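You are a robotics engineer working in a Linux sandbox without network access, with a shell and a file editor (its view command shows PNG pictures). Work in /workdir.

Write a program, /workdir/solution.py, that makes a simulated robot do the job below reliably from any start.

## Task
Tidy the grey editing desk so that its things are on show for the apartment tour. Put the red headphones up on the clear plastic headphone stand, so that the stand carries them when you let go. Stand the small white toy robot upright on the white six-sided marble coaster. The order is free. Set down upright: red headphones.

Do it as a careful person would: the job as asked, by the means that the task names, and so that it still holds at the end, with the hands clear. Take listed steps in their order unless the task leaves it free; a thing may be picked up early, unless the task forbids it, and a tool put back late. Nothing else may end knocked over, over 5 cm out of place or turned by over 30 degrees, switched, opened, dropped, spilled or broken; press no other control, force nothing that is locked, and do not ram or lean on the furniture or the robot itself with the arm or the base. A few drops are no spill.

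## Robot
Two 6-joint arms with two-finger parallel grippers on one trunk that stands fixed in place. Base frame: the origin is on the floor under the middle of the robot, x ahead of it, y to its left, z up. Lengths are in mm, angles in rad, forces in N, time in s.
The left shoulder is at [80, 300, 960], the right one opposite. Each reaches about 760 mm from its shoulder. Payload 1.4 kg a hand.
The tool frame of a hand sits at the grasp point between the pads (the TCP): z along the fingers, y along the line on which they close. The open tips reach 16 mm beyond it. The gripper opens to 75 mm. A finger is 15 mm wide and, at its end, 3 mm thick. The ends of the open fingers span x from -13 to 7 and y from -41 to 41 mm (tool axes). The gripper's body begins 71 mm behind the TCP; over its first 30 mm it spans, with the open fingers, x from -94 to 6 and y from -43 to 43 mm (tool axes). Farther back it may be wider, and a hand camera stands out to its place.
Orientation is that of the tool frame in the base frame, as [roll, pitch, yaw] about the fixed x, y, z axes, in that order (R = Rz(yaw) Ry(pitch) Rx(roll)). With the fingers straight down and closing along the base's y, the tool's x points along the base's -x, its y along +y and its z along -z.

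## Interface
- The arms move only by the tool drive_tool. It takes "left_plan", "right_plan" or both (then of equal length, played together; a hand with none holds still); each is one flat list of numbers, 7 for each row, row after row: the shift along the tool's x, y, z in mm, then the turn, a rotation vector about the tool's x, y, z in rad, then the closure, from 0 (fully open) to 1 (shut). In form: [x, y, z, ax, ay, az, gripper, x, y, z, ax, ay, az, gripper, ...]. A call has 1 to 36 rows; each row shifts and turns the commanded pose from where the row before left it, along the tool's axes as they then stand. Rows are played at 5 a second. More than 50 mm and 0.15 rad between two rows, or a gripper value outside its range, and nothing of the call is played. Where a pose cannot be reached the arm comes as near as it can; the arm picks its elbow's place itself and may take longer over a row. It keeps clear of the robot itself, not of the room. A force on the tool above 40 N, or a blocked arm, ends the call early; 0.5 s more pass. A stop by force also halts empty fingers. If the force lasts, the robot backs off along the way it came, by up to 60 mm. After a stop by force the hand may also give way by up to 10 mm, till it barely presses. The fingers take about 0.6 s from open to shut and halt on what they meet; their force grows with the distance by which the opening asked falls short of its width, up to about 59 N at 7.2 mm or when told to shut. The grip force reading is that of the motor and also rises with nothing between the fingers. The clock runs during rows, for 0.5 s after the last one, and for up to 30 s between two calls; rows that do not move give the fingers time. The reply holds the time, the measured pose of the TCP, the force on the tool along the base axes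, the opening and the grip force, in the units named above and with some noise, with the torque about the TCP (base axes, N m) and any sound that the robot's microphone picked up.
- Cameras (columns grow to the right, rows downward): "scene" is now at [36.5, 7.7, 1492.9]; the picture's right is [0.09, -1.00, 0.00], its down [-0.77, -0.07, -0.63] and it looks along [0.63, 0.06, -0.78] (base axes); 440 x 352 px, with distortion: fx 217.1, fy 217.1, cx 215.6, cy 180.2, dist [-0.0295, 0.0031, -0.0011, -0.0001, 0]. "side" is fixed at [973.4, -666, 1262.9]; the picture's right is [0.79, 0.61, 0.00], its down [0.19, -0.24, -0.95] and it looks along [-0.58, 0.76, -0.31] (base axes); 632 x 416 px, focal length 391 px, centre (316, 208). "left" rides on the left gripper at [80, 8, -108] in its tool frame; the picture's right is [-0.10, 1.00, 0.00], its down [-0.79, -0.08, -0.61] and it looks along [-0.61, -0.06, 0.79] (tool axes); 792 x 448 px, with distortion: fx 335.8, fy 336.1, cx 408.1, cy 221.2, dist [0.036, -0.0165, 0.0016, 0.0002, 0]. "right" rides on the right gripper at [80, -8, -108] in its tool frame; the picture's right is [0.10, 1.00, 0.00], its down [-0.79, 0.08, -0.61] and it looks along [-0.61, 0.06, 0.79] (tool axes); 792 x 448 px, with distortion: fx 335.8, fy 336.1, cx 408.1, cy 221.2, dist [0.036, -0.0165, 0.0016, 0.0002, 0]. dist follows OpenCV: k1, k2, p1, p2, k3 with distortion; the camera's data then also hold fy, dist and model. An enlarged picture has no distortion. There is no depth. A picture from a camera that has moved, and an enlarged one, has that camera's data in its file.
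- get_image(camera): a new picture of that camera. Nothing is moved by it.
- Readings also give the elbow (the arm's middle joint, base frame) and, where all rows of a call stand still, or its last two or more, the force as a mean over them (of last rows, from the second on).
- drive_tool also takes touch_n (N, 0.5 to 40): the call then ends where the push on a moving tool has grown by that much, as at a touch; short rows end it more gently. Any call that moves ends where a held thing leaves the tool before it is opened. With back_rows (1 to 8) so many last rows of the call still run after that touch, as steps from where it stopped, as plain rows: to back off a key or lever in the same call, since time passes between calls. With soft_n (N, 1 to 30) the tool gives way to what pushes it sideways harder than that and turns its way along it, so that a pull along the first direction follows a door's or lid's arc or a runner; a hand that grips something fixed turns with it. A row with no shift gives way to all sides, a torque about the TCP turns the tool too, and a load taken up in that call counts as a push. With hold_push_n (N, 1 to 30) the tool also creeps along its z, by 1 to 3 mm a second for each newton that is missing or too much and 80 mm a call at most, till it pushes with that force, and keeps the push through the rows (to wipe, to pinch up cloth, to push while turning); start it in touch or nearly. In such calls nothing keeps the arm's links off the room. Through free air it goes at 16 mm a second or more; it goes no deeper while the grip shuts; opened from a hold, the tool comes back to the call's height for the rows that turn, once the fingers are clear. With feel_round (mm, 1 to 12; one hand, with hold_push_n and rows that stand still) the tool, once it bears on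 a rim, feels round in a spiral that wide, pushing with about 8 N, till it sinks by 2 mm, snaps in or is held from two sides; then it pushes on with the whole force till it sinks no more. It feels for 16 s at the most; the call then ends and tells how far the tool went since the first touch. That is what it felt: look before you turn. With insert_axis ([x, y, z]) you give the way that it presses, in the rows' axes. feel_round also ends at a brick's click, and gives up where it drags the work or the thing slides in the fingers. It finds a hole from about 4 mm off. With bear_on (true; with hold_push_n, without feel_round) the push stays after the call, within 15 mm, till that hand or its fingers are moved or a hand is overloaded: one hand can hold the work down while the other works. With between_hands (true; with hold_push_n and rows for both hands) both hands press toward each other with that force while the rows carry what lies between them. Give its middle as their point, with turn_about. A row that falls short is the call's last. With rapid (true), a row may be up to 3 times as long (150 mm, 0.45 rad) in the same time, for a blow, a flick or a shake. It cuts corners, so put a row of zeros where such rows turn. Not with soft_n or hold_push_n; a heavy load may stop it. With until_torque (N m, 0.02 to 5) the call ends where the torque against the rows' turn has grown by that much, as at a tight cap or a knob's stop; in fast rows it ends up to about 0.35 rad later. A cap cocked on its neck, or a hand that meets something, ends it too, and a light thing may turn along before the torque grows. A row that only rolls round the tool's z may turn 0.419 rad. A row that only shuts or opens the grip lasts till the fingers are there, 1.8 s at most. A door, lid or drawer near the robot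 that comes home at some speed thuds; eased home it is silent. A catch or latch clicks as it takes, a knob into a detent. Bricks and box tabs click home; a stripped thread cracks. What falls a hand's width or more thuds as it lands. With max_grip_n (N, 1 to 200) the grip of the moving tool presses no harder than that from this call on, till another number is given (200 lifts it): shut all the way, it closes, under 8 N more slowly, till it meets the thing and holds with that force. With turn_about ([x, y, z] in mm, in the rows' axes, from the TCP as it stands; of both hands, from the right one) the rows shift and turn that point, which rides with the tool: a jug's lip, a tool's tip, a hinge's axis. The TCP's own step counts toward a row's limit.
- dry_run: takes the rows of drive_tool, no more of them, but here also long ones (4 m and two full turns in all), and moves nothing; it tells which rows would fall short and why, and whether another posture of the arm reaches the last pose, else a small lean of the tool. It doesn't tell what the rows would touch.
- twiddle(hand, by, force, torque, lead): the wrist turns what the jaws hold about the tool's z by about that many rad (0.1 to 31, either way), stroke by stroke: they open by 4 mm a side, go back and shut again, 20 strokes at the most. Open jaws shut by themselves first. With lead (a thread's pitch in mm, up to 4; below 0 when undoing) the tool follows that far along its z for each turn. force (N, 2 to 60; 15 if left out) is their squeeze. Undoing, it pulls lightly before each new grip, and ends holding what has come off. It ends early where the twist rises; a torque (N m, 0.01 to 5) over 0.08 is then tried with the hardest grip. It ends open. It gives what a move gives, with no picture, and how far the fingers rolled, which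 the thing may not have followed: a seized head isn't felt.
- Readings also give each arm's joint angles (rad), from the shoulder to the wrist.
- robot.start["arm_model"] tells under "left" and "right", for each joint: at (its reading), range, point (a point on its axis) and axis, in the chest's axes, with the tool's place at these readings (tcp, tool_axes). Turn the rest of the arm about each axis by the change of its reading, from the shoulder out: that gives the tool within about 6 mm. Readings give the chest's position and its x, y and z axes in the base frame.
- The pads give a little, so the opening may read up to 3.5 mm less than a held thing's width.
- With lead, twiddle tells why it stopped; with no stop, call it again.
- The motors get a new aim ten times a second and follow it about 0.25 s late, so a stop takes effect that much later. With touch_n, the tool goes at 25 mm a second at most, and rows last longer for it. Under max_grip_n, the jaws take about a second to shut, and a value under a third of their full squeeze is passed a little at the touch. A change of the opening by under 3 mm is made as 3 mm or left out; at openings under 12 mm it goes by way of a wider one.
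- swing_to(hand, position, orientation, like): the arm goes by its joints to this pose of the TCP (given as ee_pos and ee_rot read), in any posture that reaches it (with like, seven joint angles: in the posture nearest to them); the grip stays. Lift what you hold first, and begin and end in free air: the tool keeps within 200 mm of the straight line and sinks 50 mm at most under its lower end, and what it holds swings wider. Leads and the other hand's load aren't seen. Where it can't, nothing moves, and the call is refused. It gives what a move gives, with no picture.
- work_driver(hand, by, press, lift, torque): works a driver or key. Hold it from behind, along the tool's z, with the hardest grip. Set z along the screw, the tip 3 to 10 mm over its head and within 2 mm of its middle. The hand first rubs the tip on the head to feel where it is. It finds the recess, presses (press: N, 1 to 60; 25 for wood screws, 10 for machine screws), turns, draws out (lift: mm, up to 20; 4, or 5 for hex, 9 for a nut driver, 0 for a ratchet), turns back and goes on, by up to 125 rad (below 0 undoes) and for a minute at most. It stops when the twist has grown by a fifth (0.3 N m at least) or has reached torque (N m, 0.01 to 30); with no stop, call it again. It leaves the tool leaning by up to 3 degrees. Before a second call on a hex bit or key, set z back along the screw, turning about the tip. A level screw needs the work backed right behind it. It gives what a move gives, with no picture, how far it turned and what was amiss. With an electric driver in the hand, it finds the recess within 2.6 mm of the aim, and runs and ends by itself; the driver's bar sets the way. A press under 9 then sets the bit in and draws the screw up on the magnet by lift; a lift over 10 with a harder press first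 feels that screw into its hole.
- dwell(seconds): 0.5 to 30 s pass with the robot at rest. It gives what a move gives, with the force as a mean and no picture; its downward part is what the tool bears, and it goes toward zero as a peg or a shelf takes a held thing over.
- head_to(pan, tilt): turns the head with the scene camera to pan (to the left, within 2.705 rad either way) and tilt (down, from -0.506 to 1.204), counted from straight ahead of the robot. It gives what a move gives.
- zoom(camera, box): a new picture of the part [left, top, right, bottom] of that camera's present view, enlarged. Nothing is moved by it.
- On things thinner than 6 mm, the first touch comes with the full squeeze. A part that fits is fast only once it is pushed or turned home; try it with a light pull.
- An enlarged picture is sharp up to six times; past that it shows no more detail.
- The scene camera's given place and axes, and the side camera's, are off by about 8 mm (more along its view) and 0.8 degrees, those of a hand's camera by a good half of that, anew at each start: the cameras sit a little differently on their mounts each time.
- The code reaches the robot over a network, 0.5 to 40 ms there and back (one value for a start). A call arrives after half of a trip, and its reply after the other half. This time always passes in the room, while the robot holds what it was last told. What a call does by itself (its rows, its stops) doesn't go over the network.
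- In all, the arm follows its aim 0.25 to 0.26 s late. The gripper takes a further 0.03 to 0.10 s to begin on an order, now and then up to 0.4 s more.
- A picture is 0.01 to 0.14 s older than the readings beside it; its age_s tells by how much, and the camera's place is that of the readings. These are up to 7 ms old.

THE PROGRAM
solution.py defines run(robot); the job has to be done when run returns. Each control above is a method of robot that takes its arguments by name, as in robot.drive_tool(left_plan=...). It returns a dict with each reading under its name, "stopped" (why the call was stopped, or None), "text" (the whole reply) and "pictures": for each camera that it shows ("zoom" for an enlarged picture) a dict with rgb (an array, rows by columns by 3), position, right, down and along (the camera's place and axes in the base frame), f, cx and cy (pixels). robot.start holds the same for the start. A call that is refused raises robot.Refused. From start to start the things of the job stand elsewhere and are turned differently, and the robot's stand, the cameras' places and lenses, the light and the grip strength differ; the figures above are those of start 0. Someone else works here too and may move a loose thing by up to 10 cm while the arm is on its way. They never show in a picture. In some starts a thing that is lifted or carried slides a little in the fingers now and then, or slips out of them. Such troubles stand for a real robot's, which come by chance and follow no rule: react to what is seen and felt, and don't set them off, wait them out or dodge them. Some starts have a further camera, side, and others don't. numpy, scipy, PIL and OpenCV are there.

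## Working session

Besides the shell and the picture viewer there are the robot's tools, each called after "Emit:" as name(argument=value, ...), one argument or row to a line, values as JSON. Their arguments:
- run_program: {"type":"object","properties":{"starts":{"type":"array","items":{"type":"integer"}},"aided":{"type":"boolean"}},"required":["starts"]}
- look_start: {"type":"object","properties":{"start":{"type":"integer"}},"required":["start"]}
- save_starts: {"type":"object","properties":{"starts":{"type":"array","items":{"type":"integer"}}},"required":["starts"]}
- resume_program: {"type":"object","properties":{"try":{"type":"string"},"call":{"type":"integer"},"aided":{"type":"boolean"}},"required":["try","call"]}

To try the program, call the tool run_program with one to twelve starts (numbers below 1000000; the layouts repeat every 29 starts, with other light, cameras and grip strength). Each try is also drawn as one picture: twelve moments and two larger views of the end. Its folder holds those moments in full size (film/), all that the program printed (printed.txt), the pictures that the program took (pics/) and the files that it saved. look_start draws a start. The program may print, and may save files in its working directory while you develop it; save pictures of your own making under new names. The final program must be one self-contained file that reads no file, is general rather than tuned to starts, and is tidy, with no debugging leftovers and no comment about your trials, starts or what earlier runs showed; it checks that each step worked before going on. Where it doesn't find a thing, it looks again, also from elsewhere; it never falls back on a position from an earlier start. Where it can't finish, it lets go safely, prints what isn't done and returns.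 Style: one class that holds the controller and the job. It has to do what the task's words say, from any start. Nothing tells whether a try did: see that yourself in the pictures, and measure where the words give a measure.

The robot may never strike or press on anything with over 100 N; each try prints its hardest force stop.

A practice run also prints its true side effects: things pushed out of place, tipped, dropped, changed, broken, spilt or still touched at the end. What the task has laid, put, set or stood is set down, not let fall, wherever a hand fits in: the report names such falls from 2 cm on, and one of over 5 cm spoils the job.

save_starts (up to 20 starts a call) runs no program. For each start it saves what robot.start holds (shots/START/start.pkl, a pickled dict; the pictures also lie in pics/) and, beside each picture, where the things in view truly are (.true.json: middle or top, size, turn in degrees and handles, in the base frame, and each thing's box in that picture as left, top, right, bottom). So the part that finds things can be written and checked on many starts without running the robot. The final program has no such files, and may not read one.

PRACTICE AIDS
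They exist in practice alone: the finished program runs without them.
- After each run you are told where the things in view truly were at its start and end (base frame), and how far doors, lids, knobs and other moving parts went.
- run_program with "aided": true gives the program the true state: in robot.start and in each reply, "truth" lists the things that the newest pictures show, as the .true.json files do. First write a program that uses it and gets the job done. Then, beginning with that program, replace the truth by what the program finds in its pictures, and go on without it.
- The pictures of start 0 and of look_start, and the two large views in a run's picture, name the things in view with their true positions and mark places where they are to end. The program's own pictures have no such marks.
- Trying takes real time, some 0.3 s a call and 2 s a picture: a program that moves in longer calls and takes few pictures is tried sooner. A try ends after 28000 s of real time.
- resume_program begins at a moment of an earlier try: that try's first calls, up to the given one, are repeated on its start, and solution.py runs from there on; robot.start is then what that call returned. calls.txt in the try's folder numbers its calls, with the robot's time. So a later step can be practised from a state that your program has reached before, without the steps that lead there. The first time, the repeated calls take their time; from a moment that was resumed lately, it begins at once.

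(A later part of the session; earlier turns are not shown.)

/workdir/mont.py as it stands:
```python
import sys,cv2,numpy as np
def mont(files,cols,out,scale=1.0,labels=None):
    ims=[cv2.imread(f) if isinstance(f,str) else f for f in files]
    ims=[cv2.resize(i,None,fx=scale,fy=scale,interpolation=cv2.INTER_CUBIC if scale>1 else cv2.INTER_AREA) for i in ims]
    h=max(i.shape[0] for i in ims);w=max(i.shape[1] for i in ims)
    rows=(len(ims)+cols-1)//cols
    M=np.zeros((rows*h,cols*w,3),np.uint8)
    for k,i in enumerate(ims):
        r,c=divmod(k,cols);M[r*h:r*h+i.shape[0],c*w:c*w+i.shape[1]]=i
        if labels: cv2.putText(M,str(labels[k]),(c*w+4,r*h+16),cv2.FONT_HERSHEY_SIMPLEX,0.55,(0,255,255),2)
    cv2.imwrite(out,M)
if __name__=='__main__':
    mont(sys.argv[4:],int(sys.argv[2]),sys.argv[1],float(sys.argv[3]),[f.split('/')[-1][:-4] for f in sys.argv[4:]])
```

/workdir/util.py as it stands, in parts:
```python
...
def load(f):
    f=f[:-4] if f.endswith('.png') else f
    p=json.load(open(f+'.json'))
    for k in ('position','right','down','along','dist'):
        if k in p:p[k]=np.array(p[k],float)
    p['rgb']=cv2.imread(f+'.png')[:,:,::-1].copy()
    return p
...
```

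View /workdir/v/a.png

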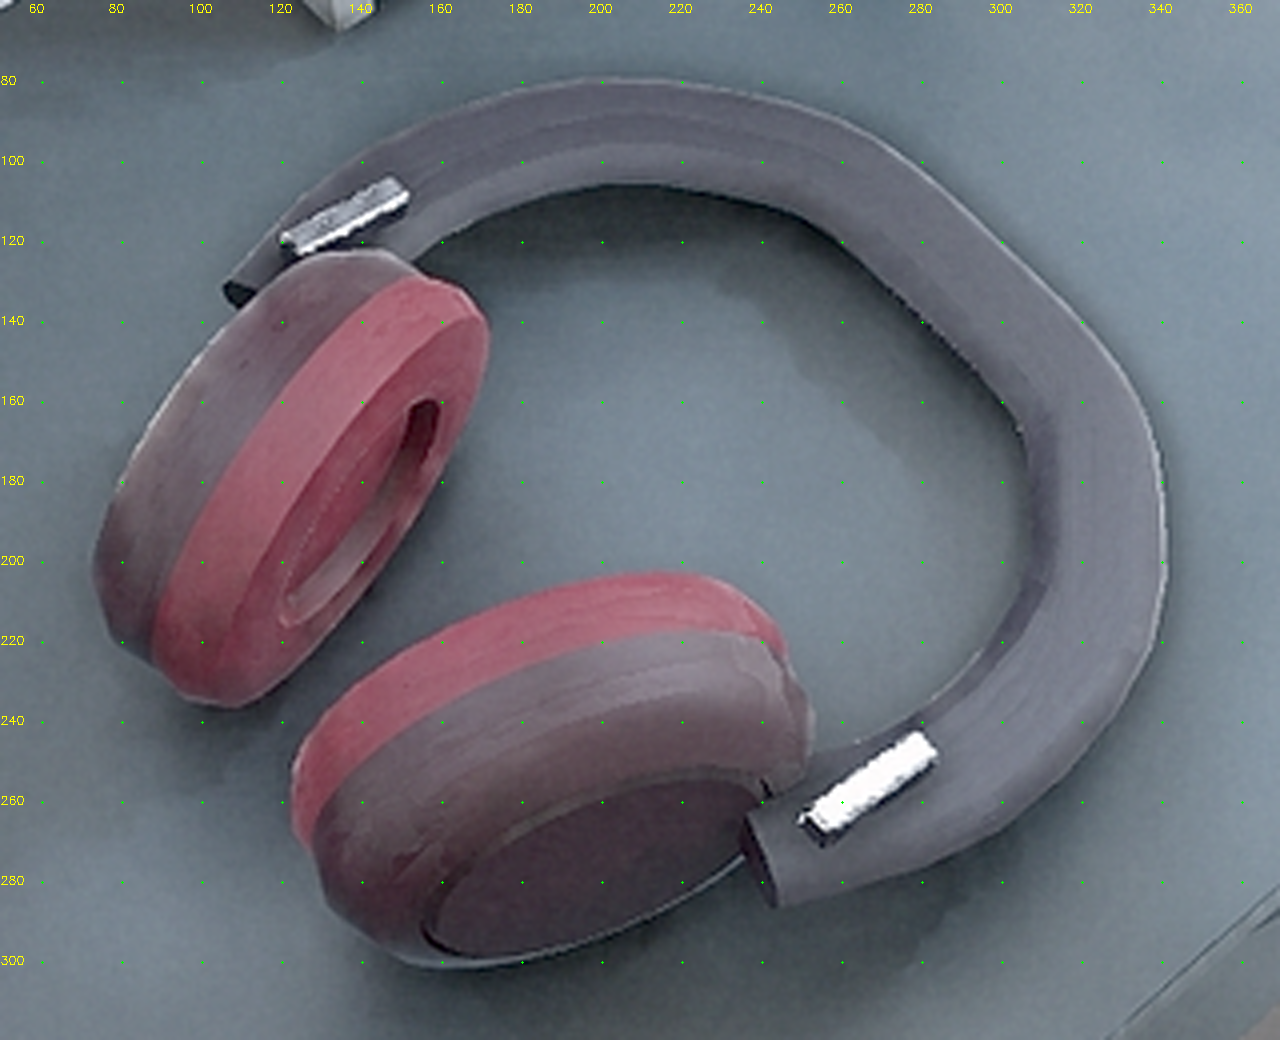

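View /workdir/v/b.png

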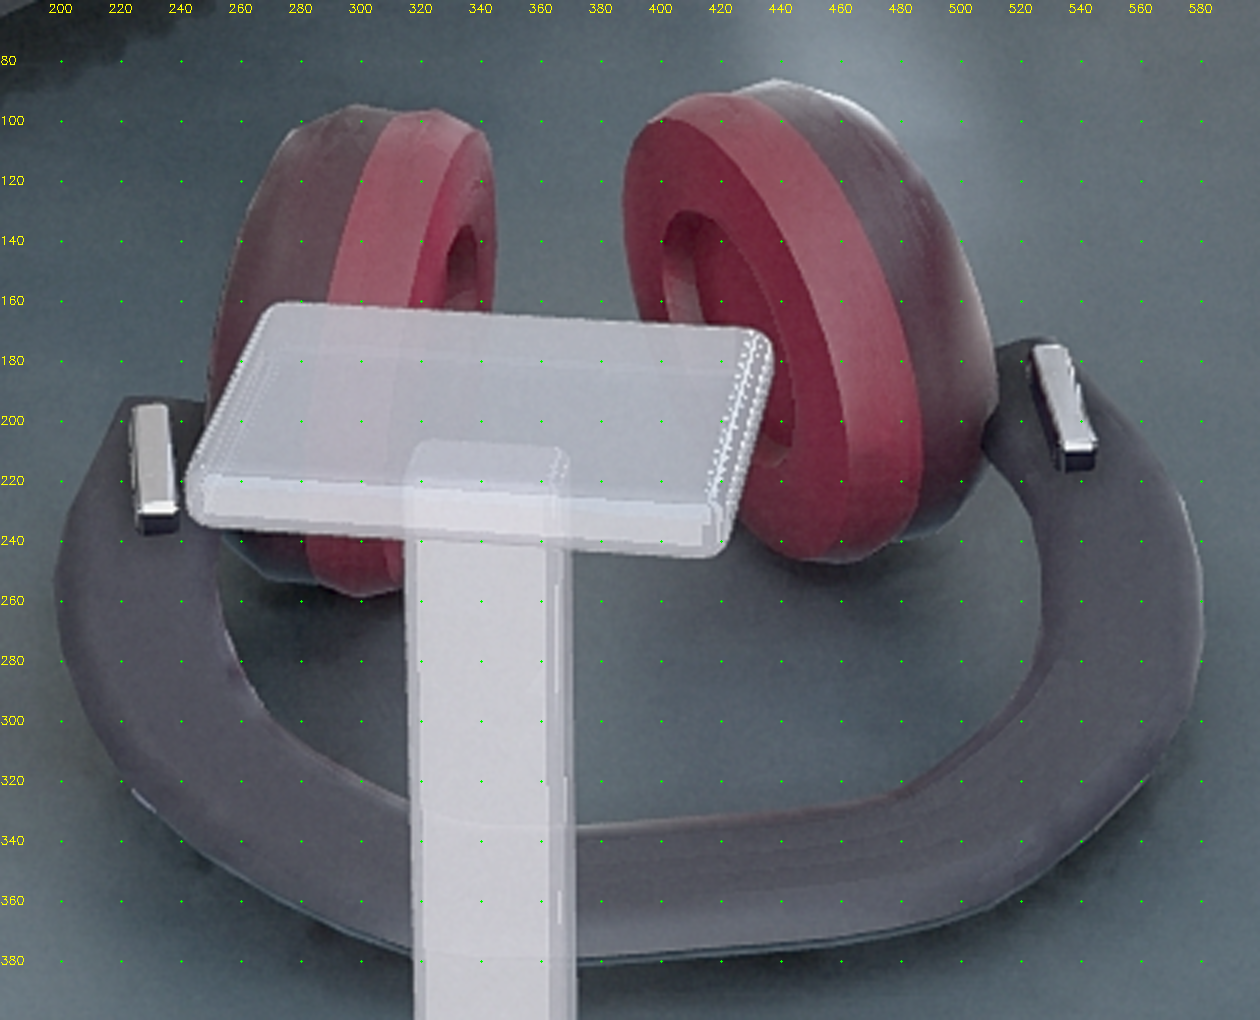

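```bash
cd /workdir; cat > kin.py <<'E'
import pickle,numpy as np
from scipy.spatial.transform import Rotation as Rot
from scipy.optimize import least_squares
S=pickle.load(open('/workdir/shots/0/start.pkl','rb'))
class Arm:
    def __init__(s,side):
        m=S['arm_model'][side];k=[0,1,3,4,5,6]
        s.at=np.array(m['at'])[k];s.rng=np.array(m['range'])[k]
        s.pt=np.array(m['point'])[k]+[0,0,960];s.ax=np.array(m['axis'])[k];s.ax/=np.linalg.norm(s.ax,axis=1)[:,None]
        s.tcp=np.array(m['tcp'])+[0,0,960];s.R=Rot.from_matrix(np.array(m['tool_axes']).T).as_matrix()
    def fk(s,q,pts=False):
        R=np.eye(3);t=np.zeros(3);P=[]
        for i in range(6):
            P.append(R@s.pt[i]+t)
            r=Rot.from_rotvec(s.ax[i]*(q[i]-s.at[i])).as_matrix()
            t=t+R@(s.pt[i]-r@s.pt[i]);R=R@r
        if pts:return np.array(P)
        return R@s.tcp+t,R@s.R
    def ik(s,p,R,q0=None):
        def f(q):
            a,B=s.fk(q);return np.r_[a-p,200*Rot.from_matrix(B@R.T).as_rotvec()]
        best=None
        for g in ([q0] if q0 is not None else [])+[s.at,np.array([0,1.2,1.0,0,1.57,0])]:
            r=least_squares(f,np.clip(g,s.rng[:,0]+1e-3,s.rng[:,1]-1e-3),bounds=(s.rng[:,0],s.rng[:,1]))
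            if best is None or r.cost<best.cost:best=r
            if r.cost<1e-3:break
        return best.x,np.linalg.norm(best.fun)
def tool(az,pitch,roll=0):
    az,pitch,roll=np.radians([az,pitch,roll])
    z=np.array([np.cos(az)*np.cos(pitch),np.sin(az)*np.cos(pitch),-np.sin(pitch)]);y=np.array([-np.sin(az),np.cos(az),0])
    return np.c_[np.cross(y,z),y,z]@Rot.from_rotvec([0,0,roll]).as_matrix()
L,Rr=Arm('left'),Arm('right')
if __name__=='__main__':
    np.set_printoptions(precision=2,suppress=True)
    for n,A,p,azs in [('toy',L,(674,172,946),[-3]),('toy',L,(745,172,946),[-3]),('toy',L,(709,207,946),[-3]),('toy',L,(709,136,946),[-3]),('co',L,(695,-104,848),[-32]),('co',L,(694,-150,848),[-35]),('co',L,(599,-214,848),[-44]),('co',L,(640,-185,848),[-40]),('co',L,(536,-134,848),[-42]),('toyR',Rr,(674,172,946),[20,38]),('coR',Rr,(695,-104,848),[17])]:
        for az in azs:
          for pitch in (15,30,45,60):
            q,e=A.ik(np.array(p,float),tool(az,pitch));print(n,p,az,pitch,q,round(e,1))
    for p in [(809,-320,975),(618,-310,975),(793,-330,1010),(500,-250,1010),(450,-250,1010)]:
        for az in (0,-20,-35,25):
            for pitch in (0,25):
                q,e=Rr.ik(np.array(p,float),tool(az,pitch,-30));print('hang',p,az,pitch,q,round(e,1))
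E
python3 kin.py
```

```text
toy (674, 172, 946) -3 15 [ 0.25  0.67  1.61 -0.45  1.76  0.05] 0.0
toy (674, 172, 946) -3 30 [0.24 0.73 1.29 0.09 1.73 0.1 ] 0.0
toy (674, 172, 946) -3 45 [0.23 1.   0.64 0.73 1.7  0.13] 0.0
toy (674, 172, 946) -3 60 [0.22 1.18 0.24 1.07 1.65 0.14] 33.4
toy (745, 172, 946) -3 15 [ 0.22  0.94  1.12 -0.23  1.73  0.04] 0.0
toy (745, 172, 946) -3 30 [0.21 1.18 0.46 0.46 1.71 0.08] 0.0
toy (745, 172, 946) -3 45 [0.2  1.26 0.24 0.73 1.67 0.1 ] 35.8
toy (745, 172, 946) -3 60 [0.19 1.24 0.24 0.86 1.64 0.11] 74.9
toy (709, 207, 946) -3 15 [ 0.17  0.77  1.44 -0.38  1.68  0.03] 0.0
toy (709, 207, 946) -3 30 [0.16 0.86 1.07 0.17 1.67 0.06] 0.0
toy (709, 207, 946) -3 45 [0.16 1.22 0.24 0.87 1.64 0.07] 9.9
toy (709, 207, 946) -3 60 [0.15 1.2  0.24 0.98 1.62 0.08] 49.8
toy (709, 136, 946) -3 15 [ 0.3   0.83  1.33 -0.32  1.81  0.07] 0.0
toy (709, 136, 946) -3 30 [0.29 0.95 0.9  0.26 1.78 0.12] 0.0
toy (709, 136, 946) -3 45 [0.28 1.23 0.24 0.82 1.72 0.15] 19.6
toy (709, 136, 946) -3 60 [0.26 1.22 0.24 0.95 1.67 0.17] 58.8
co (695, -104, 848) -32 15 [ 0.57  1.46  0.5  -0.12  1.58  0.  ] 0.0
co (695, -104, 848) -32 30 [0.57 1.51 0.24 0.27 1.58 0.  ] 25.0
co (695, -104, 848) -32 45 [0.57 1.47 0.24 0.45 1.58 0.01] 59.1
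co (695, -104, 848) -32 60 [0.57 1.44 0.24 0.59 1.57 0.01] 95.8
co (694, -150, 848) -35 15 [ 0.62  1.6   0.24 -0.05  1.58  0.  ] 18.6
co (694, -150, 848) -35 30 [0.62 1.53 0.24 0.19 1.58 0.  ] 44.9
co (694, -150, 848) -35 45 [0.62 1.49 0.24 0.37 1.58 0.  ] 77.4
co (694, -150, 848) -35 60 [0.62 1.46 0.24 0.52 1.57 0.01] 113.2
co (599, -214, 848) -44 15 [ 0.76  1.37  0.67 -0.21  1.56 -0.  ] 0.0
co (599, -214, 848) -44 30 [ 0.76  1.5   0.24  0.29  1.56 -0.  ] 18.8
co (599, -214, 848) -44 45 [ 0.76  1.46  0.24  0.47  1.57 -0.  ] 53.4
co (599, -214, 848) -44 60 [ 0.76  1.43  0.24  0.62  1.57 -0.01] 90.5
co (640, -185, 848) -40 15 [ 0.7   1.53  0.35 -0.05  1.57 -0.  ] 0.0
co (640, -185, 848) -40 30 [ 0.7   1.51  0.24  0.26  1.57 -0.  ] 27.7
co (640, -185, 848) -40 45 [ 0.7   1.47  0.24  0.44  1.57 -0.  ] 61.6
co (640, -185, 848) -40 60 [ 0.7   1.44  0.24  0.58  1.57 -0.  ] 98.2
co (536, -134, 848) -42 15 [ 0.74  0.93  1.59 -0.69  1.58  0.  ] 0.0
co (536, -134, 848) -42 30 [ 0.74  0.93  1.34 -0.17  1.58  0.  ] 0.0
co (536, -134, 848) -42 45 [0.74 1.1  0.84 0.42 1.58 0.  ] 0.0
co (536, -134, 848) -42 60 [0.74 1.36 0.24 0.92 1.57 0.01] 24.7
toyR (674, 172, 946) 20 15 [0.72 1.43 0.24 0.11 1.9  0.08] 27.9
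toyR (674, 172, 946) 20 30 [0.71 1.37 0.24 0.32 1.84 0.14] 56.9
toyR (674, 172, 946) 20 45 [0.69 1.33 0.24 0.49 1.78 0.19] 90.3
toyR (674, 172, 946) 20 60 [0.67 1.31 0.24 0.63 1.72 0.24] 126.0
toyR (674, 172, 946) 38 15 [ 0.65  1.42  0.24  0.11  1.56 -0.  ] 21.0
toyR (674, 172, 946) 38 30 [ 0.65  1.37  0.24  0.32  1.56 -0.  ] 51.8
toyR (674, 172, 946) 38 45 [ 0.65  1.33  0.24  0.48  1.57 -0.  ] 86.8
toyR (674, 172, 946) 38 60 [ 0.65  1.31  0.24  0.62  1.57 -0.01] 124.0
coR (695, -104, 848) 17 15 [ 0.3   1.    1.45 -0.62  1.57  0.  ] 0.0
coR (695, -104, 848) 17 30 [ 0.3   1.01  1.18 -0.1   1.57  0.  ] 0.0
coR (695, -104, 848) 17 45 [0.3  1.3  0.44 0.62 1.57 0.  ] 0.0
coR (695, -104, 848) 17 60 [0.3  1.38 0.24 0.86 1.57 0.  ] 37.6
hang (809, -320, 975) 0 0 [ 0.    1.16  0.86 -0.45  1.57 -0.52] 0.0
hang (809, -320, 975) 0 25 [ 0.    1.32  0.24  0.37  1.56 -0.53] 24.0
hang (809, -320, 975) -20 0 [ 0.1   1.34  0.5  -0.27  2.02 -0.52] 0.0
hang (809, -320, 975) -20 25 [ 0.07  1.33  0.24  0.35  1.91 -0.38] 36.8
hang (809, -320, 975) -35 0 [ 0.14  1.48  0.24 -0.18  2.27 -0.53] 20.4
hang (809, -320, 975) -35 25 [ 0.1   1.34  0.24  0.34  2.13 -0.28] 54.3
hang (809, -320, 975) 25 0 [-0.12  1.23  0.71 -0.38  1.02 -0.52] 0.0
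hang (809, -320, 975) 25 25 [-0.09  1.32  0.24  0.4   1.12 -0.73] 29.7
hang (618, -310, 975) 0 0 [ 0.03  0.48  2.13 -1.04  1.6  -0.52] 0.0
hang (618, -310, 975) 0 25 [ 0.03  0.4   1.79 -0.18  1.6  -0.51] 0.0
hang (618, -310, 975) -20 0 [ 0.16  0.55  2.02 -0.99  2.08 -0.52] 0.0
hang (618, -310, 975) -20 25 [ 0.13  0.47  1.67 -0.09  2.   -0.31] 0.0
hang (618, -310, 975) -35 0 [ 0.23  0.64  1.86 -0.92  2.42 -0.52] 0.0
hang (618, -310, 975) -35 25 [ 0.18  0.57  1.49  0.1   2.27 -0.12] 0.0
hang (618, -310, 975) 25 0 [-0.15  0.51  2.08 -1.02  0.98 -0.52] 0.0
hang (618, -310, 975) 25 25 [-0.11  0.42  1.74 -0.09  1.08 -0.77] 0.0
hang (793, -330, 1010) 0 0 [-0.01  1.02  0.98 -0.44  1.56 -0.52] 0.0
hang (793, -330, 1010) 0 25 [-0.01  1.24  0.24  0.46  1.55 -0.53] 20.2
hang (793, -330, 1010) -20 0 [ 0.08  1.15  0.74 -0.32  2.   -0.52] 0.0
hang (793, -330, 1010) -20 25 [ 0.05  1.26  0.24  0.43  1.9  -0.38] 32.0
hang (793, -330, 1010) -35 0 [ 0.13  1.41  0.24 -0.1   2.29 -0.53] 10.0
hang (793, -330, 1010) -35 25 [ 0.09  1.27  0.24  0.41  2.14 -0.28] 49.0
hang (793, -330, 1010) 25 0 [-0.14  1.09  0.85 -0.37  1.   -0.52] 0.0
hang (793, -330, 1010) 25 25 [-0.11  1.25  0.24  0.48  1.1  -0.74] 26.6
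hang (500, -250, 1010) 0 0 [ 0.26  0.03  2.55 -1.01  1.83 -0.52] 0.0
hang (500, -250, 1010) 0 25 [ 0.23 -0.05  2.17 -0.1   1.78 -0.42] 0.0
hang (500, -250, 1010) -20 0 [ 0.41  0.15  2.41 -0.99  2.33 -0.52] 0.0
hang (500, -250, 1010) -20 25 [ 0.35  0.06  2.03  0.02  2.19 -0.18] 0.0
hang (500, -250, 1010) -35 0 [ 0.48  0.28  2.25 -0.96  2.66 -0.52] 0.0
hang (500, -250, 1010) -35 25 [0.4  0.19 1.84 0.26 2.45 0.07] 0.0
hang (500, -250, 1010) 25 0 [-0.    0.02  2.56 -1.01  1.13 -0.52] 0.0
hang (500, -250, 1010) 25 25 [ 0.04 -0.07  2.18 -0.08  1.22 -0.7 ] 0.0
hang (450, -250, 1010) 0 0 [ 0.31 -0.16  2.73 -0.99  1.88 -0.52] 0.0
hang (450, -250, 1010) 0 25 [ 0.27 -0.24  2.33 -0.07  1.82 -0.4 ] 0.0
hang (450, -250, 1010) -20 0 [ 0.49 -0.01  2.59 -1.01  2.41 -0.52] 0.0
hang (450, -250, 1010) -20 25 [ 0.41 -0.11  2.2   0.06  2.24 -0.14] 0.0
hang (450, -250, 1010) -35 0 [ 0.55  0.14  2.43 -1.    2.73 -0.52] 0.0
hang (450, -250, 1010) -35 25 [0.46 0.03 2.01 0.3  2.49 0.14] 0.0
hang (450, -250, 1010) 25 0 [-0.   -0.19  2.74 -0.99  1.13 -0.52] 0.0
hang (450, -250, 1010) 25 25 [ 0.05 -0.27  2.35 -0.04  1.22 -0.69] 0.0
```

```bash
cd /workdir; cat > solution.py <<'E'
import numpy as np, pickle, time
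from scipy.spatial.transform import Rotation as Rot
np.set_printoptions(precision=1,suppress=True,linewidth=200)
def tool(az,pitch,roll=0):
    az,pitch,roll=np.radians([az,pitch,roll])
    z=np.array([np.cos(az)*np.cos(pitch),np.sin(az)*np.cos(pitch),-np.sin(pitch)]);y=np.array([-np.sin(az),np.cos(az),0])
    return np.c_[np.cross(y,z),y,z]@Rot.from_rotvec([0,0,roll]).as_matrix()
class J:
    def __init__(s,robot):
        s.r=robot;s.last=robot.start;s.log=[]
        s.cmd={h:s.pose(h) for h in('left','right')};s.g={'left':0,'right':0}
        s.scene=robot.start['pictures']['scene'];s.side=robot.start['pictures'].get('side')
    def pose(s,h): return np.array(s.last[h+'_ee_pos']),Rot.from_euler('xyz',s.last[h+'_ee_rot']).as_matrix()
    def call(s,name,**k):
        t=time.time();r=getattr(s.r,name)(**k)
        s.log.append((name,k,{a:b for a,b in r.items() if a!='pictures'},list(r.get('pictures',{}))))
        if 'left_ee_pos' in r:s.last=r
        print(len(s.log),name,'%.1f'%(time.time()-t),list(r.get('pictures',{})),r.get('time_s'),r['stopped'])
        return r
    def move(s,h,p=None,R=None,g=None,v=30,w=0.12,**k):
        p0,R0=s.cmd[h];p=p0 if p is None else np.array(p,float);R=R0 if R is None else R
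        if g is not None:s.g[h]=g
        rv=Rot.from_matrix(R0.T@R).as_rotvec();n=int(max(1,np.ceil(np.linalg.norm(p-p0)/v),np.ceil(np.linalg.norm(rv)/w)))
        rows=[]
        for i in range(n):
            Ri=R0@Rot.from_rotvec(rv*i/n).as_matrix()
            rows+=[*(Ri.T@(p-p0)/n),*(rv/n),s.g[h]]
        r=s.call('drive_tool',**{h+'_plan':[float(x) for x in rows]},**k)
        s.cmd[h]=(p,R);a,B=s.pose(h)
        print('   ',h,'cmd',p,'err',a-p,np.degrees(Rot.from_matrix(B@R.T).as_rotvec()),'F',r[h+'_ft_force'],'gap',r[h+'_finger_gap'],r[h+'_grasp_force'])
        for t in r.get('truth',[]):
            if t['name'] in('red headphones','toy robot','headphone stand'):print('      ',t['name'],t['centre'],t['yaw'],t['tilt'])
        return r
    def zoom(s,cam,X,rad):
        p=s.scene if cam=='scene' else s.side
        d=np.array(X,float)-p['position'];z=d@p['along'];u,v=p['cx']+p['f']*(d@p['right'])/z, p['cy']+p['f']*(d@p['down'])/z
        h=rad*p['f']/z;H,W=p['rgb'].shape[:2]
        return s.call('zoom',camera=cam,box=[int(max(0,u-h)),int(max(0,v-h)),int(min(W,u+h)),int(min(H,v+h))])
def run(robot):
    j=J(robot)
    try:
        T={t['name']:t for t in robot.start['truth']}
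        hp=np.array(T['red headphones']['centre']);toy=np.array(T['toy robot']['centre'])
        r=j.move('left',j.cmd['left'][0]+[0,0,60]);print(r['text'])
        j.move('left');j.move('left')
        j.move('left',toy+[-170,10,60],tool(-3,45))
        j.call('get_image',camera='left')
        j.move('left',toy+[-90,5,50],tool(-3,25))
        j.call('get_image',camera='left')
        j.move('left',toy+[-50,3,35],tool(-3,25))
        j.call('get_image',camera='left')
        j.move('left',toy+[-200,30,80],tool(-3,45))
        b=np.array([.707,-.707,0]);w=np.array([.707,.707,0])
        gp=hp+b*60-w*75;gp[2]=780
        j.move('right',j.cmd['right'][0]+[0,0,60])
        j.move('right',gp+[0,0,170],tool(-15,90))
        j.call('get_image',camera='right')
        j.move('right',hp+[-120,-60,200],tool(25,90))
        j.call('get_image',camera='right')
        j.move('right',gp+[0,0,100],tool(-15,90))
        j.call('get_image',camera='right')
        j.move('right',gp+[0,0,40],tool(-15,90))
        j.call('get_image',camera='right')
        r=j.move('right',gp+[0,0,-30],v=5,touch_n=8);print(r['text'])
        j.call('get_image',camera='right')
        j.move('right')
        j.move('right',j.cmd['right'][0]+[0,0,5])
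        j.move('right',j.cmd['right'][0]+[0,0,5])
        j.move('right',j.cmd['right'][0]+[0,0,50])
    finally:
        pickle.dump(j.log,open('log.pkl','wb'))
E
```

```text
(no output)
```

Emit:
run_program(
  starts=[0],
  aided=true,
)

```text
start 0: the program ran to its end; ended at 22 s after 25 calls; force stops 0; side effects: none; picture: runs/004_start0/film.png
truly, at the start (base frame, mm): red headphones middle [425.0, 28.0, 794.0], turned 45.0 degrees; headphone stand middle [634.0, -265.0, 880.0], turned -151.0 degrees; toy robot middle [674.0, 172.0, 917.0], turned -93.0 degrees; marble coaster middle [695.0, -104.0, 765.0], turned 142.0 degrees; wide video plug middle [273.0, 416.0, 764.0], turned -148.0 degrees; left monitor middle [356.0, 580.0, 935.0], turned -26.0 degrees; memory stick middle [208.0, 530.0, 864.0], turned -41.0 degrees; left monitor screen middle [347.0, 563.0, 1080.0], turned to -0.0 degrees (shut -2.0, open 18.0); right desk drawer middle [560.0, -45.0, 683.0], slid to 0.0 (shut 0.0, open 180.0); right monitor middle [744.0, 192.0, 935.0], turned -66.0 degrees; right monitor screen middle [726.0, 186.0, 1080.0], turned to -0.0 degrees (shut -2.0, open 18.0); left white drawer middle [192.0, 637.0, 792.0], slid to 0.0 (shut 0.0, open 180.0); card reader middle [192.0, 656.0, 868.0], turned -57.0 degrees; plug adapter middle [122.0, 631.0, 863.0], turned -20.0 degrees; right white drawer middle [759.0, 70.0, 792.0], slid to 0.0 (shut 0.0, open 180.0)
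truly, at the end (base frame, mm): red headphones middle [425.0, 28.0, 794.0], turned 45.0 degrees; headphone stand middle [634.0, -265.0, 880.0], turned -151.0 degrees; toy robot middle [674.0, 172.0, 917.0], turned -93.0 degrees; marble coaster middle [695.0, -104.0, 765.0], turned 142.0 degrees; right desk drawer middle [560.0, -45.0, 683.0], slid to 0.0 (shut 0.0, open 180.0); charging cable middle [580.0, 306.0, 763.0]; right monitor screen middle [726.0, 186.0, 1080.0], turned to -0.0 degrees (shut -2.0, open 18.0); right monitor middle [744.0, 192.0, 935.0], turned -66.0 degrees; wide video plug middle [273.0, 416.0, 764.0], turned -148.0 degrees; right white drawer middle [759.0, 70.0, 792.0], slid to 0.0 (shut 0.0, open 180.0); left monitor screen middle [347.0, 563.0, 1080.0], turned to -0.0 degrees (shut -2.0, open 18.0); left monitor middle [356.0, 580.0, 935.0], turned -26.0 degrees; right monitor power button middle [813.0, -45.0, 936.0], slid to -0.0 (shut 0.0, open 2.0); pen middle [816.0, 82.0, 780.0], turned -46.0 degrees; memory stick middle [208.0, 530.0, 864.0], turned -41.0 degrees
truly, parts that move: left monitor screen turns from -2 (shut) to 18 (open) degrees: -0 at the start, -0 to -0 on the way, -0 at the end; right desk drawer slides from 0 (shut) to 180 (open) mm: 0 at the start, 0 to 0 on the way, 0 at the end; right monitor screen turns from -2 (shut) to 18 (open) degrees: -0 at the start, -0 to -0 on the way, -0 at the end; left white drawer slides from 0 (shut) to 180 (open) mm: 0 at the start, 0 to 0 on the way, 0 at the end; right white drawer slides from 0 (shut) to 180 (open) mm: 0 at the start, 0 to 0 on the way, 0 at the end; printer print button slides from 0 (shut) to 2 (open) mm: -0 at the start, -0 to -0 on the way, -0 at the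 end; printer power button slides from 0 (shut) to 2 (open) mm: -0 at the start, -0 to -0 on the way, -0 at the end; right monitor power button slides from 0 (shut) to 2 (open) mm: -0 at the start, -0 to -0 on the way, -0 at the end
ed by as much as was asked; the commanded pose now lies on the row's line, as far along as the tool got
    right cmd [414.4 -67.4 750. ] err [ 0.7  1.  27.4] [ 0.3 -0.3  0.2] F [-4.9, -2.2, 1.2] gap 75.1 0.2
       red headphones [425.0, 28.0, 794.0] 45.0 101
       headphone stand [634.0, -265.0, 880.0] -151.0 0
       toy robot [674.0, 172.0, 917.0] -93.0 0
time_s: 19.0
left_ee_pos: [473.2, 204.2, 996.2]
left_ee_rot: [3.135, 0.785, 3.093]
left_ft_force: [-0.6, -0.3, -0.1]
left_moment: [-0.02, 0.01, 0.01]
left_finger_gap: 75.1
left_grasp_force: 0.1
left_joint angles: [0.276, 0.065, 0.0, 1.848, 0.457, 1.737, 0.162]
left_elbow: [95.9, 290.0, 1223.0]
right_ee_pos: [415.1, -66.4, 777.4]
right_ee_rot: [3.136, 0.004, 2.883]
right_ft_force: [-4.9, -2.2, 1.2]
right_moment: [0.0, -0.03, 0.03]
right_finger_gap: 75.1
right_grasp_force: 0.2
right_joint angles: [0.51, 0.894, 0.0, 1.356, 0.883, 1.569, 0.768]
right_elbow: [257.1, -190.2, 1125.0]
right joints allow a turn about the tool's z of: [1.222, -2.967]
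chest position: [0.1, -0.1, 960.1]
chest axes: [[1.0, 0.0, 0.0], [0.0, 1.0, 0.0], [0.0, 0.0, 1.0]]
head pan, tilt: [0.093, 0.888]
stopped in row 14 (right hand): the force on the tool changed by as much as was asked; the commanded pose now lies on the row's line, as far along as the tool got
21 get_image 1.9 ['right'] None None
22 drive_tool 1.5 [] 19.8 None
    right cmd [414.4 -67.4 750. ] err [-0.1  0.9 28.5] [-0.   0.  -0.1] F [0.3, 0.4, 0.3] gap 75.1 0.1
       red headphones [425.0, 28.0, 794.0] 45.0 101
       headphone stand [634.0, -265.0, 880.0] -151.0 0
       toy robot [674.0, 172.0, 917.0] -93.0 0
23 drive_tool 1.6 [] 20.5 None
    right cmd [414.4 -67.4 755. ] err [-2.1  0.6 24. ] [-0.2  0.4  0. ] F [-1.1, -1.4, -1.3] gap 75.1 0.0
       red headphones [425.0, 28.0, 794.0] 45.0 101
       headphone stand [634.0, -265.0, 880.0] -151.0 0
       toy robot [674.0, 172.0, 917.0] -93.0 0
24 drive_tool 1.3 [] 21.2 None
    right cmd [414.4 -67.4 760. ] err [-3.3 -0.6 20.6] [-0.4  0.7 -0.1] F [-0.9, 0.0, -1.9] gap 75.1 0.0
       red headphones [425.0, 28.0, 794.0] 45.0 101
       headphone stand [634.0, -265.0, 880.0] -151.0 0
       toy robot [674.0, 172.0, 917.0] -93.0 0
25 drive_tool 2.0 [] 22.1 None
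    right cmd [414.4 -67.4 810. ] err [-1.7 -0.4 19.9] [-0.5  0.9 -0.1] F [2.1, 0.4, -2.3] gap 75.1 0.1
       red headphones [425.0, 28.0, 794.0] 45.0 101
       headphone stand [634.0, -265.0, 880.0] -151.0 0
       toy robot [674.0, 172.0, 917.0] -93.0 0
```

```bash
cd /workdir; d=$(ls -d runs/* | tail -1); echo $d; cat $d/printed.txt | grep -v "^       "; ls $d $d/pics | tr '\n' ' '
```

```text
runs/004_start0
1 drive_tool 2.0 [] 0.9 None
    left cmd [398.3 300.5 946.4] err [-0.8  0.1 -6.2] [-0.  1. -0.] F [-4.6, 0.1, -3.8] gap 75.1 0.2
time_s: 0.9
left_ee_pos: [397.5, 300.6, 940.2]
left_ee_rot: [-3.135, -0.011, -3.14]
left_ft_force: [-4.6, 0.1, -3.8]
left_moment: [-0.01, -0.07, -0.01]
left_finger_gap: 75.1
left_grasp_force: 0.2
left_joint angles: [-0.005, 0.442, 0.0, 1.445, 1.267, 1.564, -0.003]
left_elbow: [193.0, 300.9, 1199.1]
right_ee_pos: [398.6, -300.2, 885.5]
right_ee_rot: [-3.136, 0.008, -3.133]
right_ft_force: [0.6, 0.5, -0.1]
right_moment: [0.01, 0.02, 0.03]
right_finger_gap: 75.1
right_grasp_force: 0.1
right_joint angles: [0.003, 0.464, 0.0, 1.628, 1.042, 1.576, -0.005]
right_elbow: [197.9, -299.2, 1196.0]
left joints allow a turn about the tool's z of: [2.094, -2.094]
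chest position: [0.1, -0.1, 960.1]
chest axes: [[1.0, 0.0, 0.0], [0.0, 1.0, 0.0], [0.0, 0.0, 1.0]]
head pan, tilt: [0.093, 0.888]
2 drive_tool 1.5 [] 1.6 None
    left cmd [398.3 300.5 946.4] err [-0.7  0.5 -6.1] [-0.   1.   0.1] F [-0.5, -0.2, -2.8] gap 75.1 0.0
3 drive_tool 1.1 [] 2.4 None
    left cmd [398.3 300.5 946.4] err [-0.6  0.5 -6. ] [-0.   1.   0.1] F [-1.5, 0.0, -1.8] gap 75.1 0.1
4 drive_tool 4.1 [] 4.2 None
    left cmd [504. 182. 977.] err [ 2.3  3.1 -4.5] [0.1 0.8 0. ] F [-2.6, 1.4, -1.2] gap 75.1 0.0
5 get_image 3.0 ['left'] None None
6 drive_tool 2.1 [] 5.4 None
    left cmd [584. 177. 967.] err [ 0.  -2.8  7.8] [-0.4 -0.3 -0.3] F [1.4, -0.5, 1.7] gap 75.1 0.0
7 get_image 3.5 ['left'] None None
8 drive_tool 2.0 [] 6.3 None
    left cmd [624. 175. 952.] err [-2.9  0.6  5.7] [-0.1 -0.3  0.2] F [-9.6, 1.9, -1.3] gap 75.1 0.1
9 get_image 1.4 ['left'] None None
10 drive_tool 3.5 [] 8.1 None
    left cmd [474. 202. 997.] err [ 0.   1.4 -0.3] [ 0.2 -0.2  0.4] F [2.0, 0.6, -1.1] gap 75.1 0.0
11 drive_tool 1.9 [] 9.0 None
    right cmd [ 398.5 -300.4  945.5] err [-2.   0.7 -3.2] [0.  0.9 0.1] F [-1.5, 0.1, -3.3] gap 75.1 0.0
12 drive_tool 4.2 [] 11.2 None
    right cmd [414.4 -67.4 950. ] err [ 1.7 -3.5  2.8] [ 0.2 -0.5  0.1] F [1.9, 1.9, 1.3] gap 75.1 0.0
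13 get_image 3.5 ['right'] None None
14 drive_tool 3.6 [] 13.1 None
    right cmd [305. -32. 994.] err [ 2.9 -1.6 -3.8] [-0.3  0.3 -0.7] F [6.7, 7.6, 3.1] gap 75.1 0.0
15 get_image 3.3 ['right'] None None
16 drive_tool 3.3 [] 14.8 None
    right cmd [414.4 -67.4 880. ] err [-2.8 -0.2  2.3] [-0.2  0.1  0.5] F [-9.0, -4.6, -1.5] gap 75.1 0.1
17 get_image 1.4 ['right'] None None
18 drive_tool 2.1 [] 15.7 None
    right cmd [414.4 -67.4 820. ] err [1.1 0.5 5.4] [ 0.3 -0.7  0.3] F [4.2, 3.9, 0.8] gap 75.1 0.0
19 get_image 1.5 ['right'] None None
20 drive_tool 6.9 [] 19.0 stopped in row 14 (right hand): the force on the tool changed by as much as was asked; the commanded pose now lies on the row's line, as far along as the tool got
    right cmd [414.4 -67.4 750. ] err [ 0.7  1.  27.4] [ 0.3 -0.3  0.2] F [-4.9, -2.2, 1.2] gap 75.1 0.2
time_s: 19.0
left_ee_pos: [473.2, 204.2, 996.2]
left_ee_rot: [3.135, 0.785, 3.093]
left_ft_force: [-0.6, -0.3, -0.1]
left_moment: [-0.02, 0.01, 0.01]
left_finger_gap: 75.1
left_grasp_force: 0.1
left_joint angles: [0.276, 0.065, 0.0, 1.848, 0.457, 1.737, 0.162]
left_elbow: [95.9, 290.0, 1223.0]
right_ee_pos: [415.1, -66.4, 777.4]
right_ee_rot: [3.136, 0.004, 2.883]
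right_ft_force: [-4.9, -2.2, 1.2]
right_moment: [0.0, -0.03, 0.03]
right_finger_gap: 75.1
right_grasp_force: 0.2
right_joint angles: [0.51, 0.894, 0.0, 1.356, 0.883, 1.569, 0.768]
right_elbow: [257.1, -190.2, 1125.0]
right joints allow a turn about the tool's z of: [1.222, -2.967]
chest position: [0.1, -0.1, 960.1]
chest axes: [[1.0, 0.0, 0.0], [0.0, 1.0, 0.0], [0.0, 0.0, 1.0]]
head pan, tilt: [0.093, 0.888]
stopped in row 14 (right hand): the force on the tool changed by as much as was asked; the commanded pose now lies on the row's line, as far along as the tool got
21 get_image 1.9 ['right'] None None
22 drive_tool 1.5 [] 19.8 None
    right cmd [414.4 -67.4 750. ] err [-0.1  0.9 28.5] [-0.   0.  -0.1] F [0.3, 0.4, 0.3] gap 75.1 0.1
23 drive_tool 1.6 [] 20.5 None
    right cmd [414.4 -67.4 755. ] err [-2.1  0.6 24. ] [-0.2  0.4  0. ] F [-1.1, -1.4, -1.3] gap 75.1 0.0
24 drive_tool 1.3 [] 21.2 None
    right cmd [414.4 -67.4 760. ] err [-3.3 -0.6 20.6] [-0.4  0.7 -0.1] F [-0.9, 0.0, -1.9] gap 75.1 0.0
25 drive_tool 2.0 [] 22.1 None
    right cmd [414.4 -67.4 810. ] err [-1.7 -0.4 19.9] [-0.5  0.9 -0.1] F [2.1, 0.4, -2.3] gap 75.1 0.1
runs/004_start0: calls.txt film film.png log.pkl pics printed.txt solution.py  runs/004_start0/pics: 000_left.json 000_left.png 000_right.json 000_right.png 000_scene.json 000_scene.png 000_side.json 000_side.png 005_left.json 005_left.png 008_left.json 008_left.png 010_left.json 010_left.png 015_right.json 015_right.png 017_right.json 017_right.png 019_right.json 019_right.png 021_right.json 021_right.png 024_right.json 024_right.png 
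```

```bash
cd /workdir; python3 mont.py v/a.png 2 1 runs/004_start0/pics/0{05,08,10}_left.png runs/004_start0/pics/0{15,17,19,21,24}_right.png
```

```text
(no output)
```

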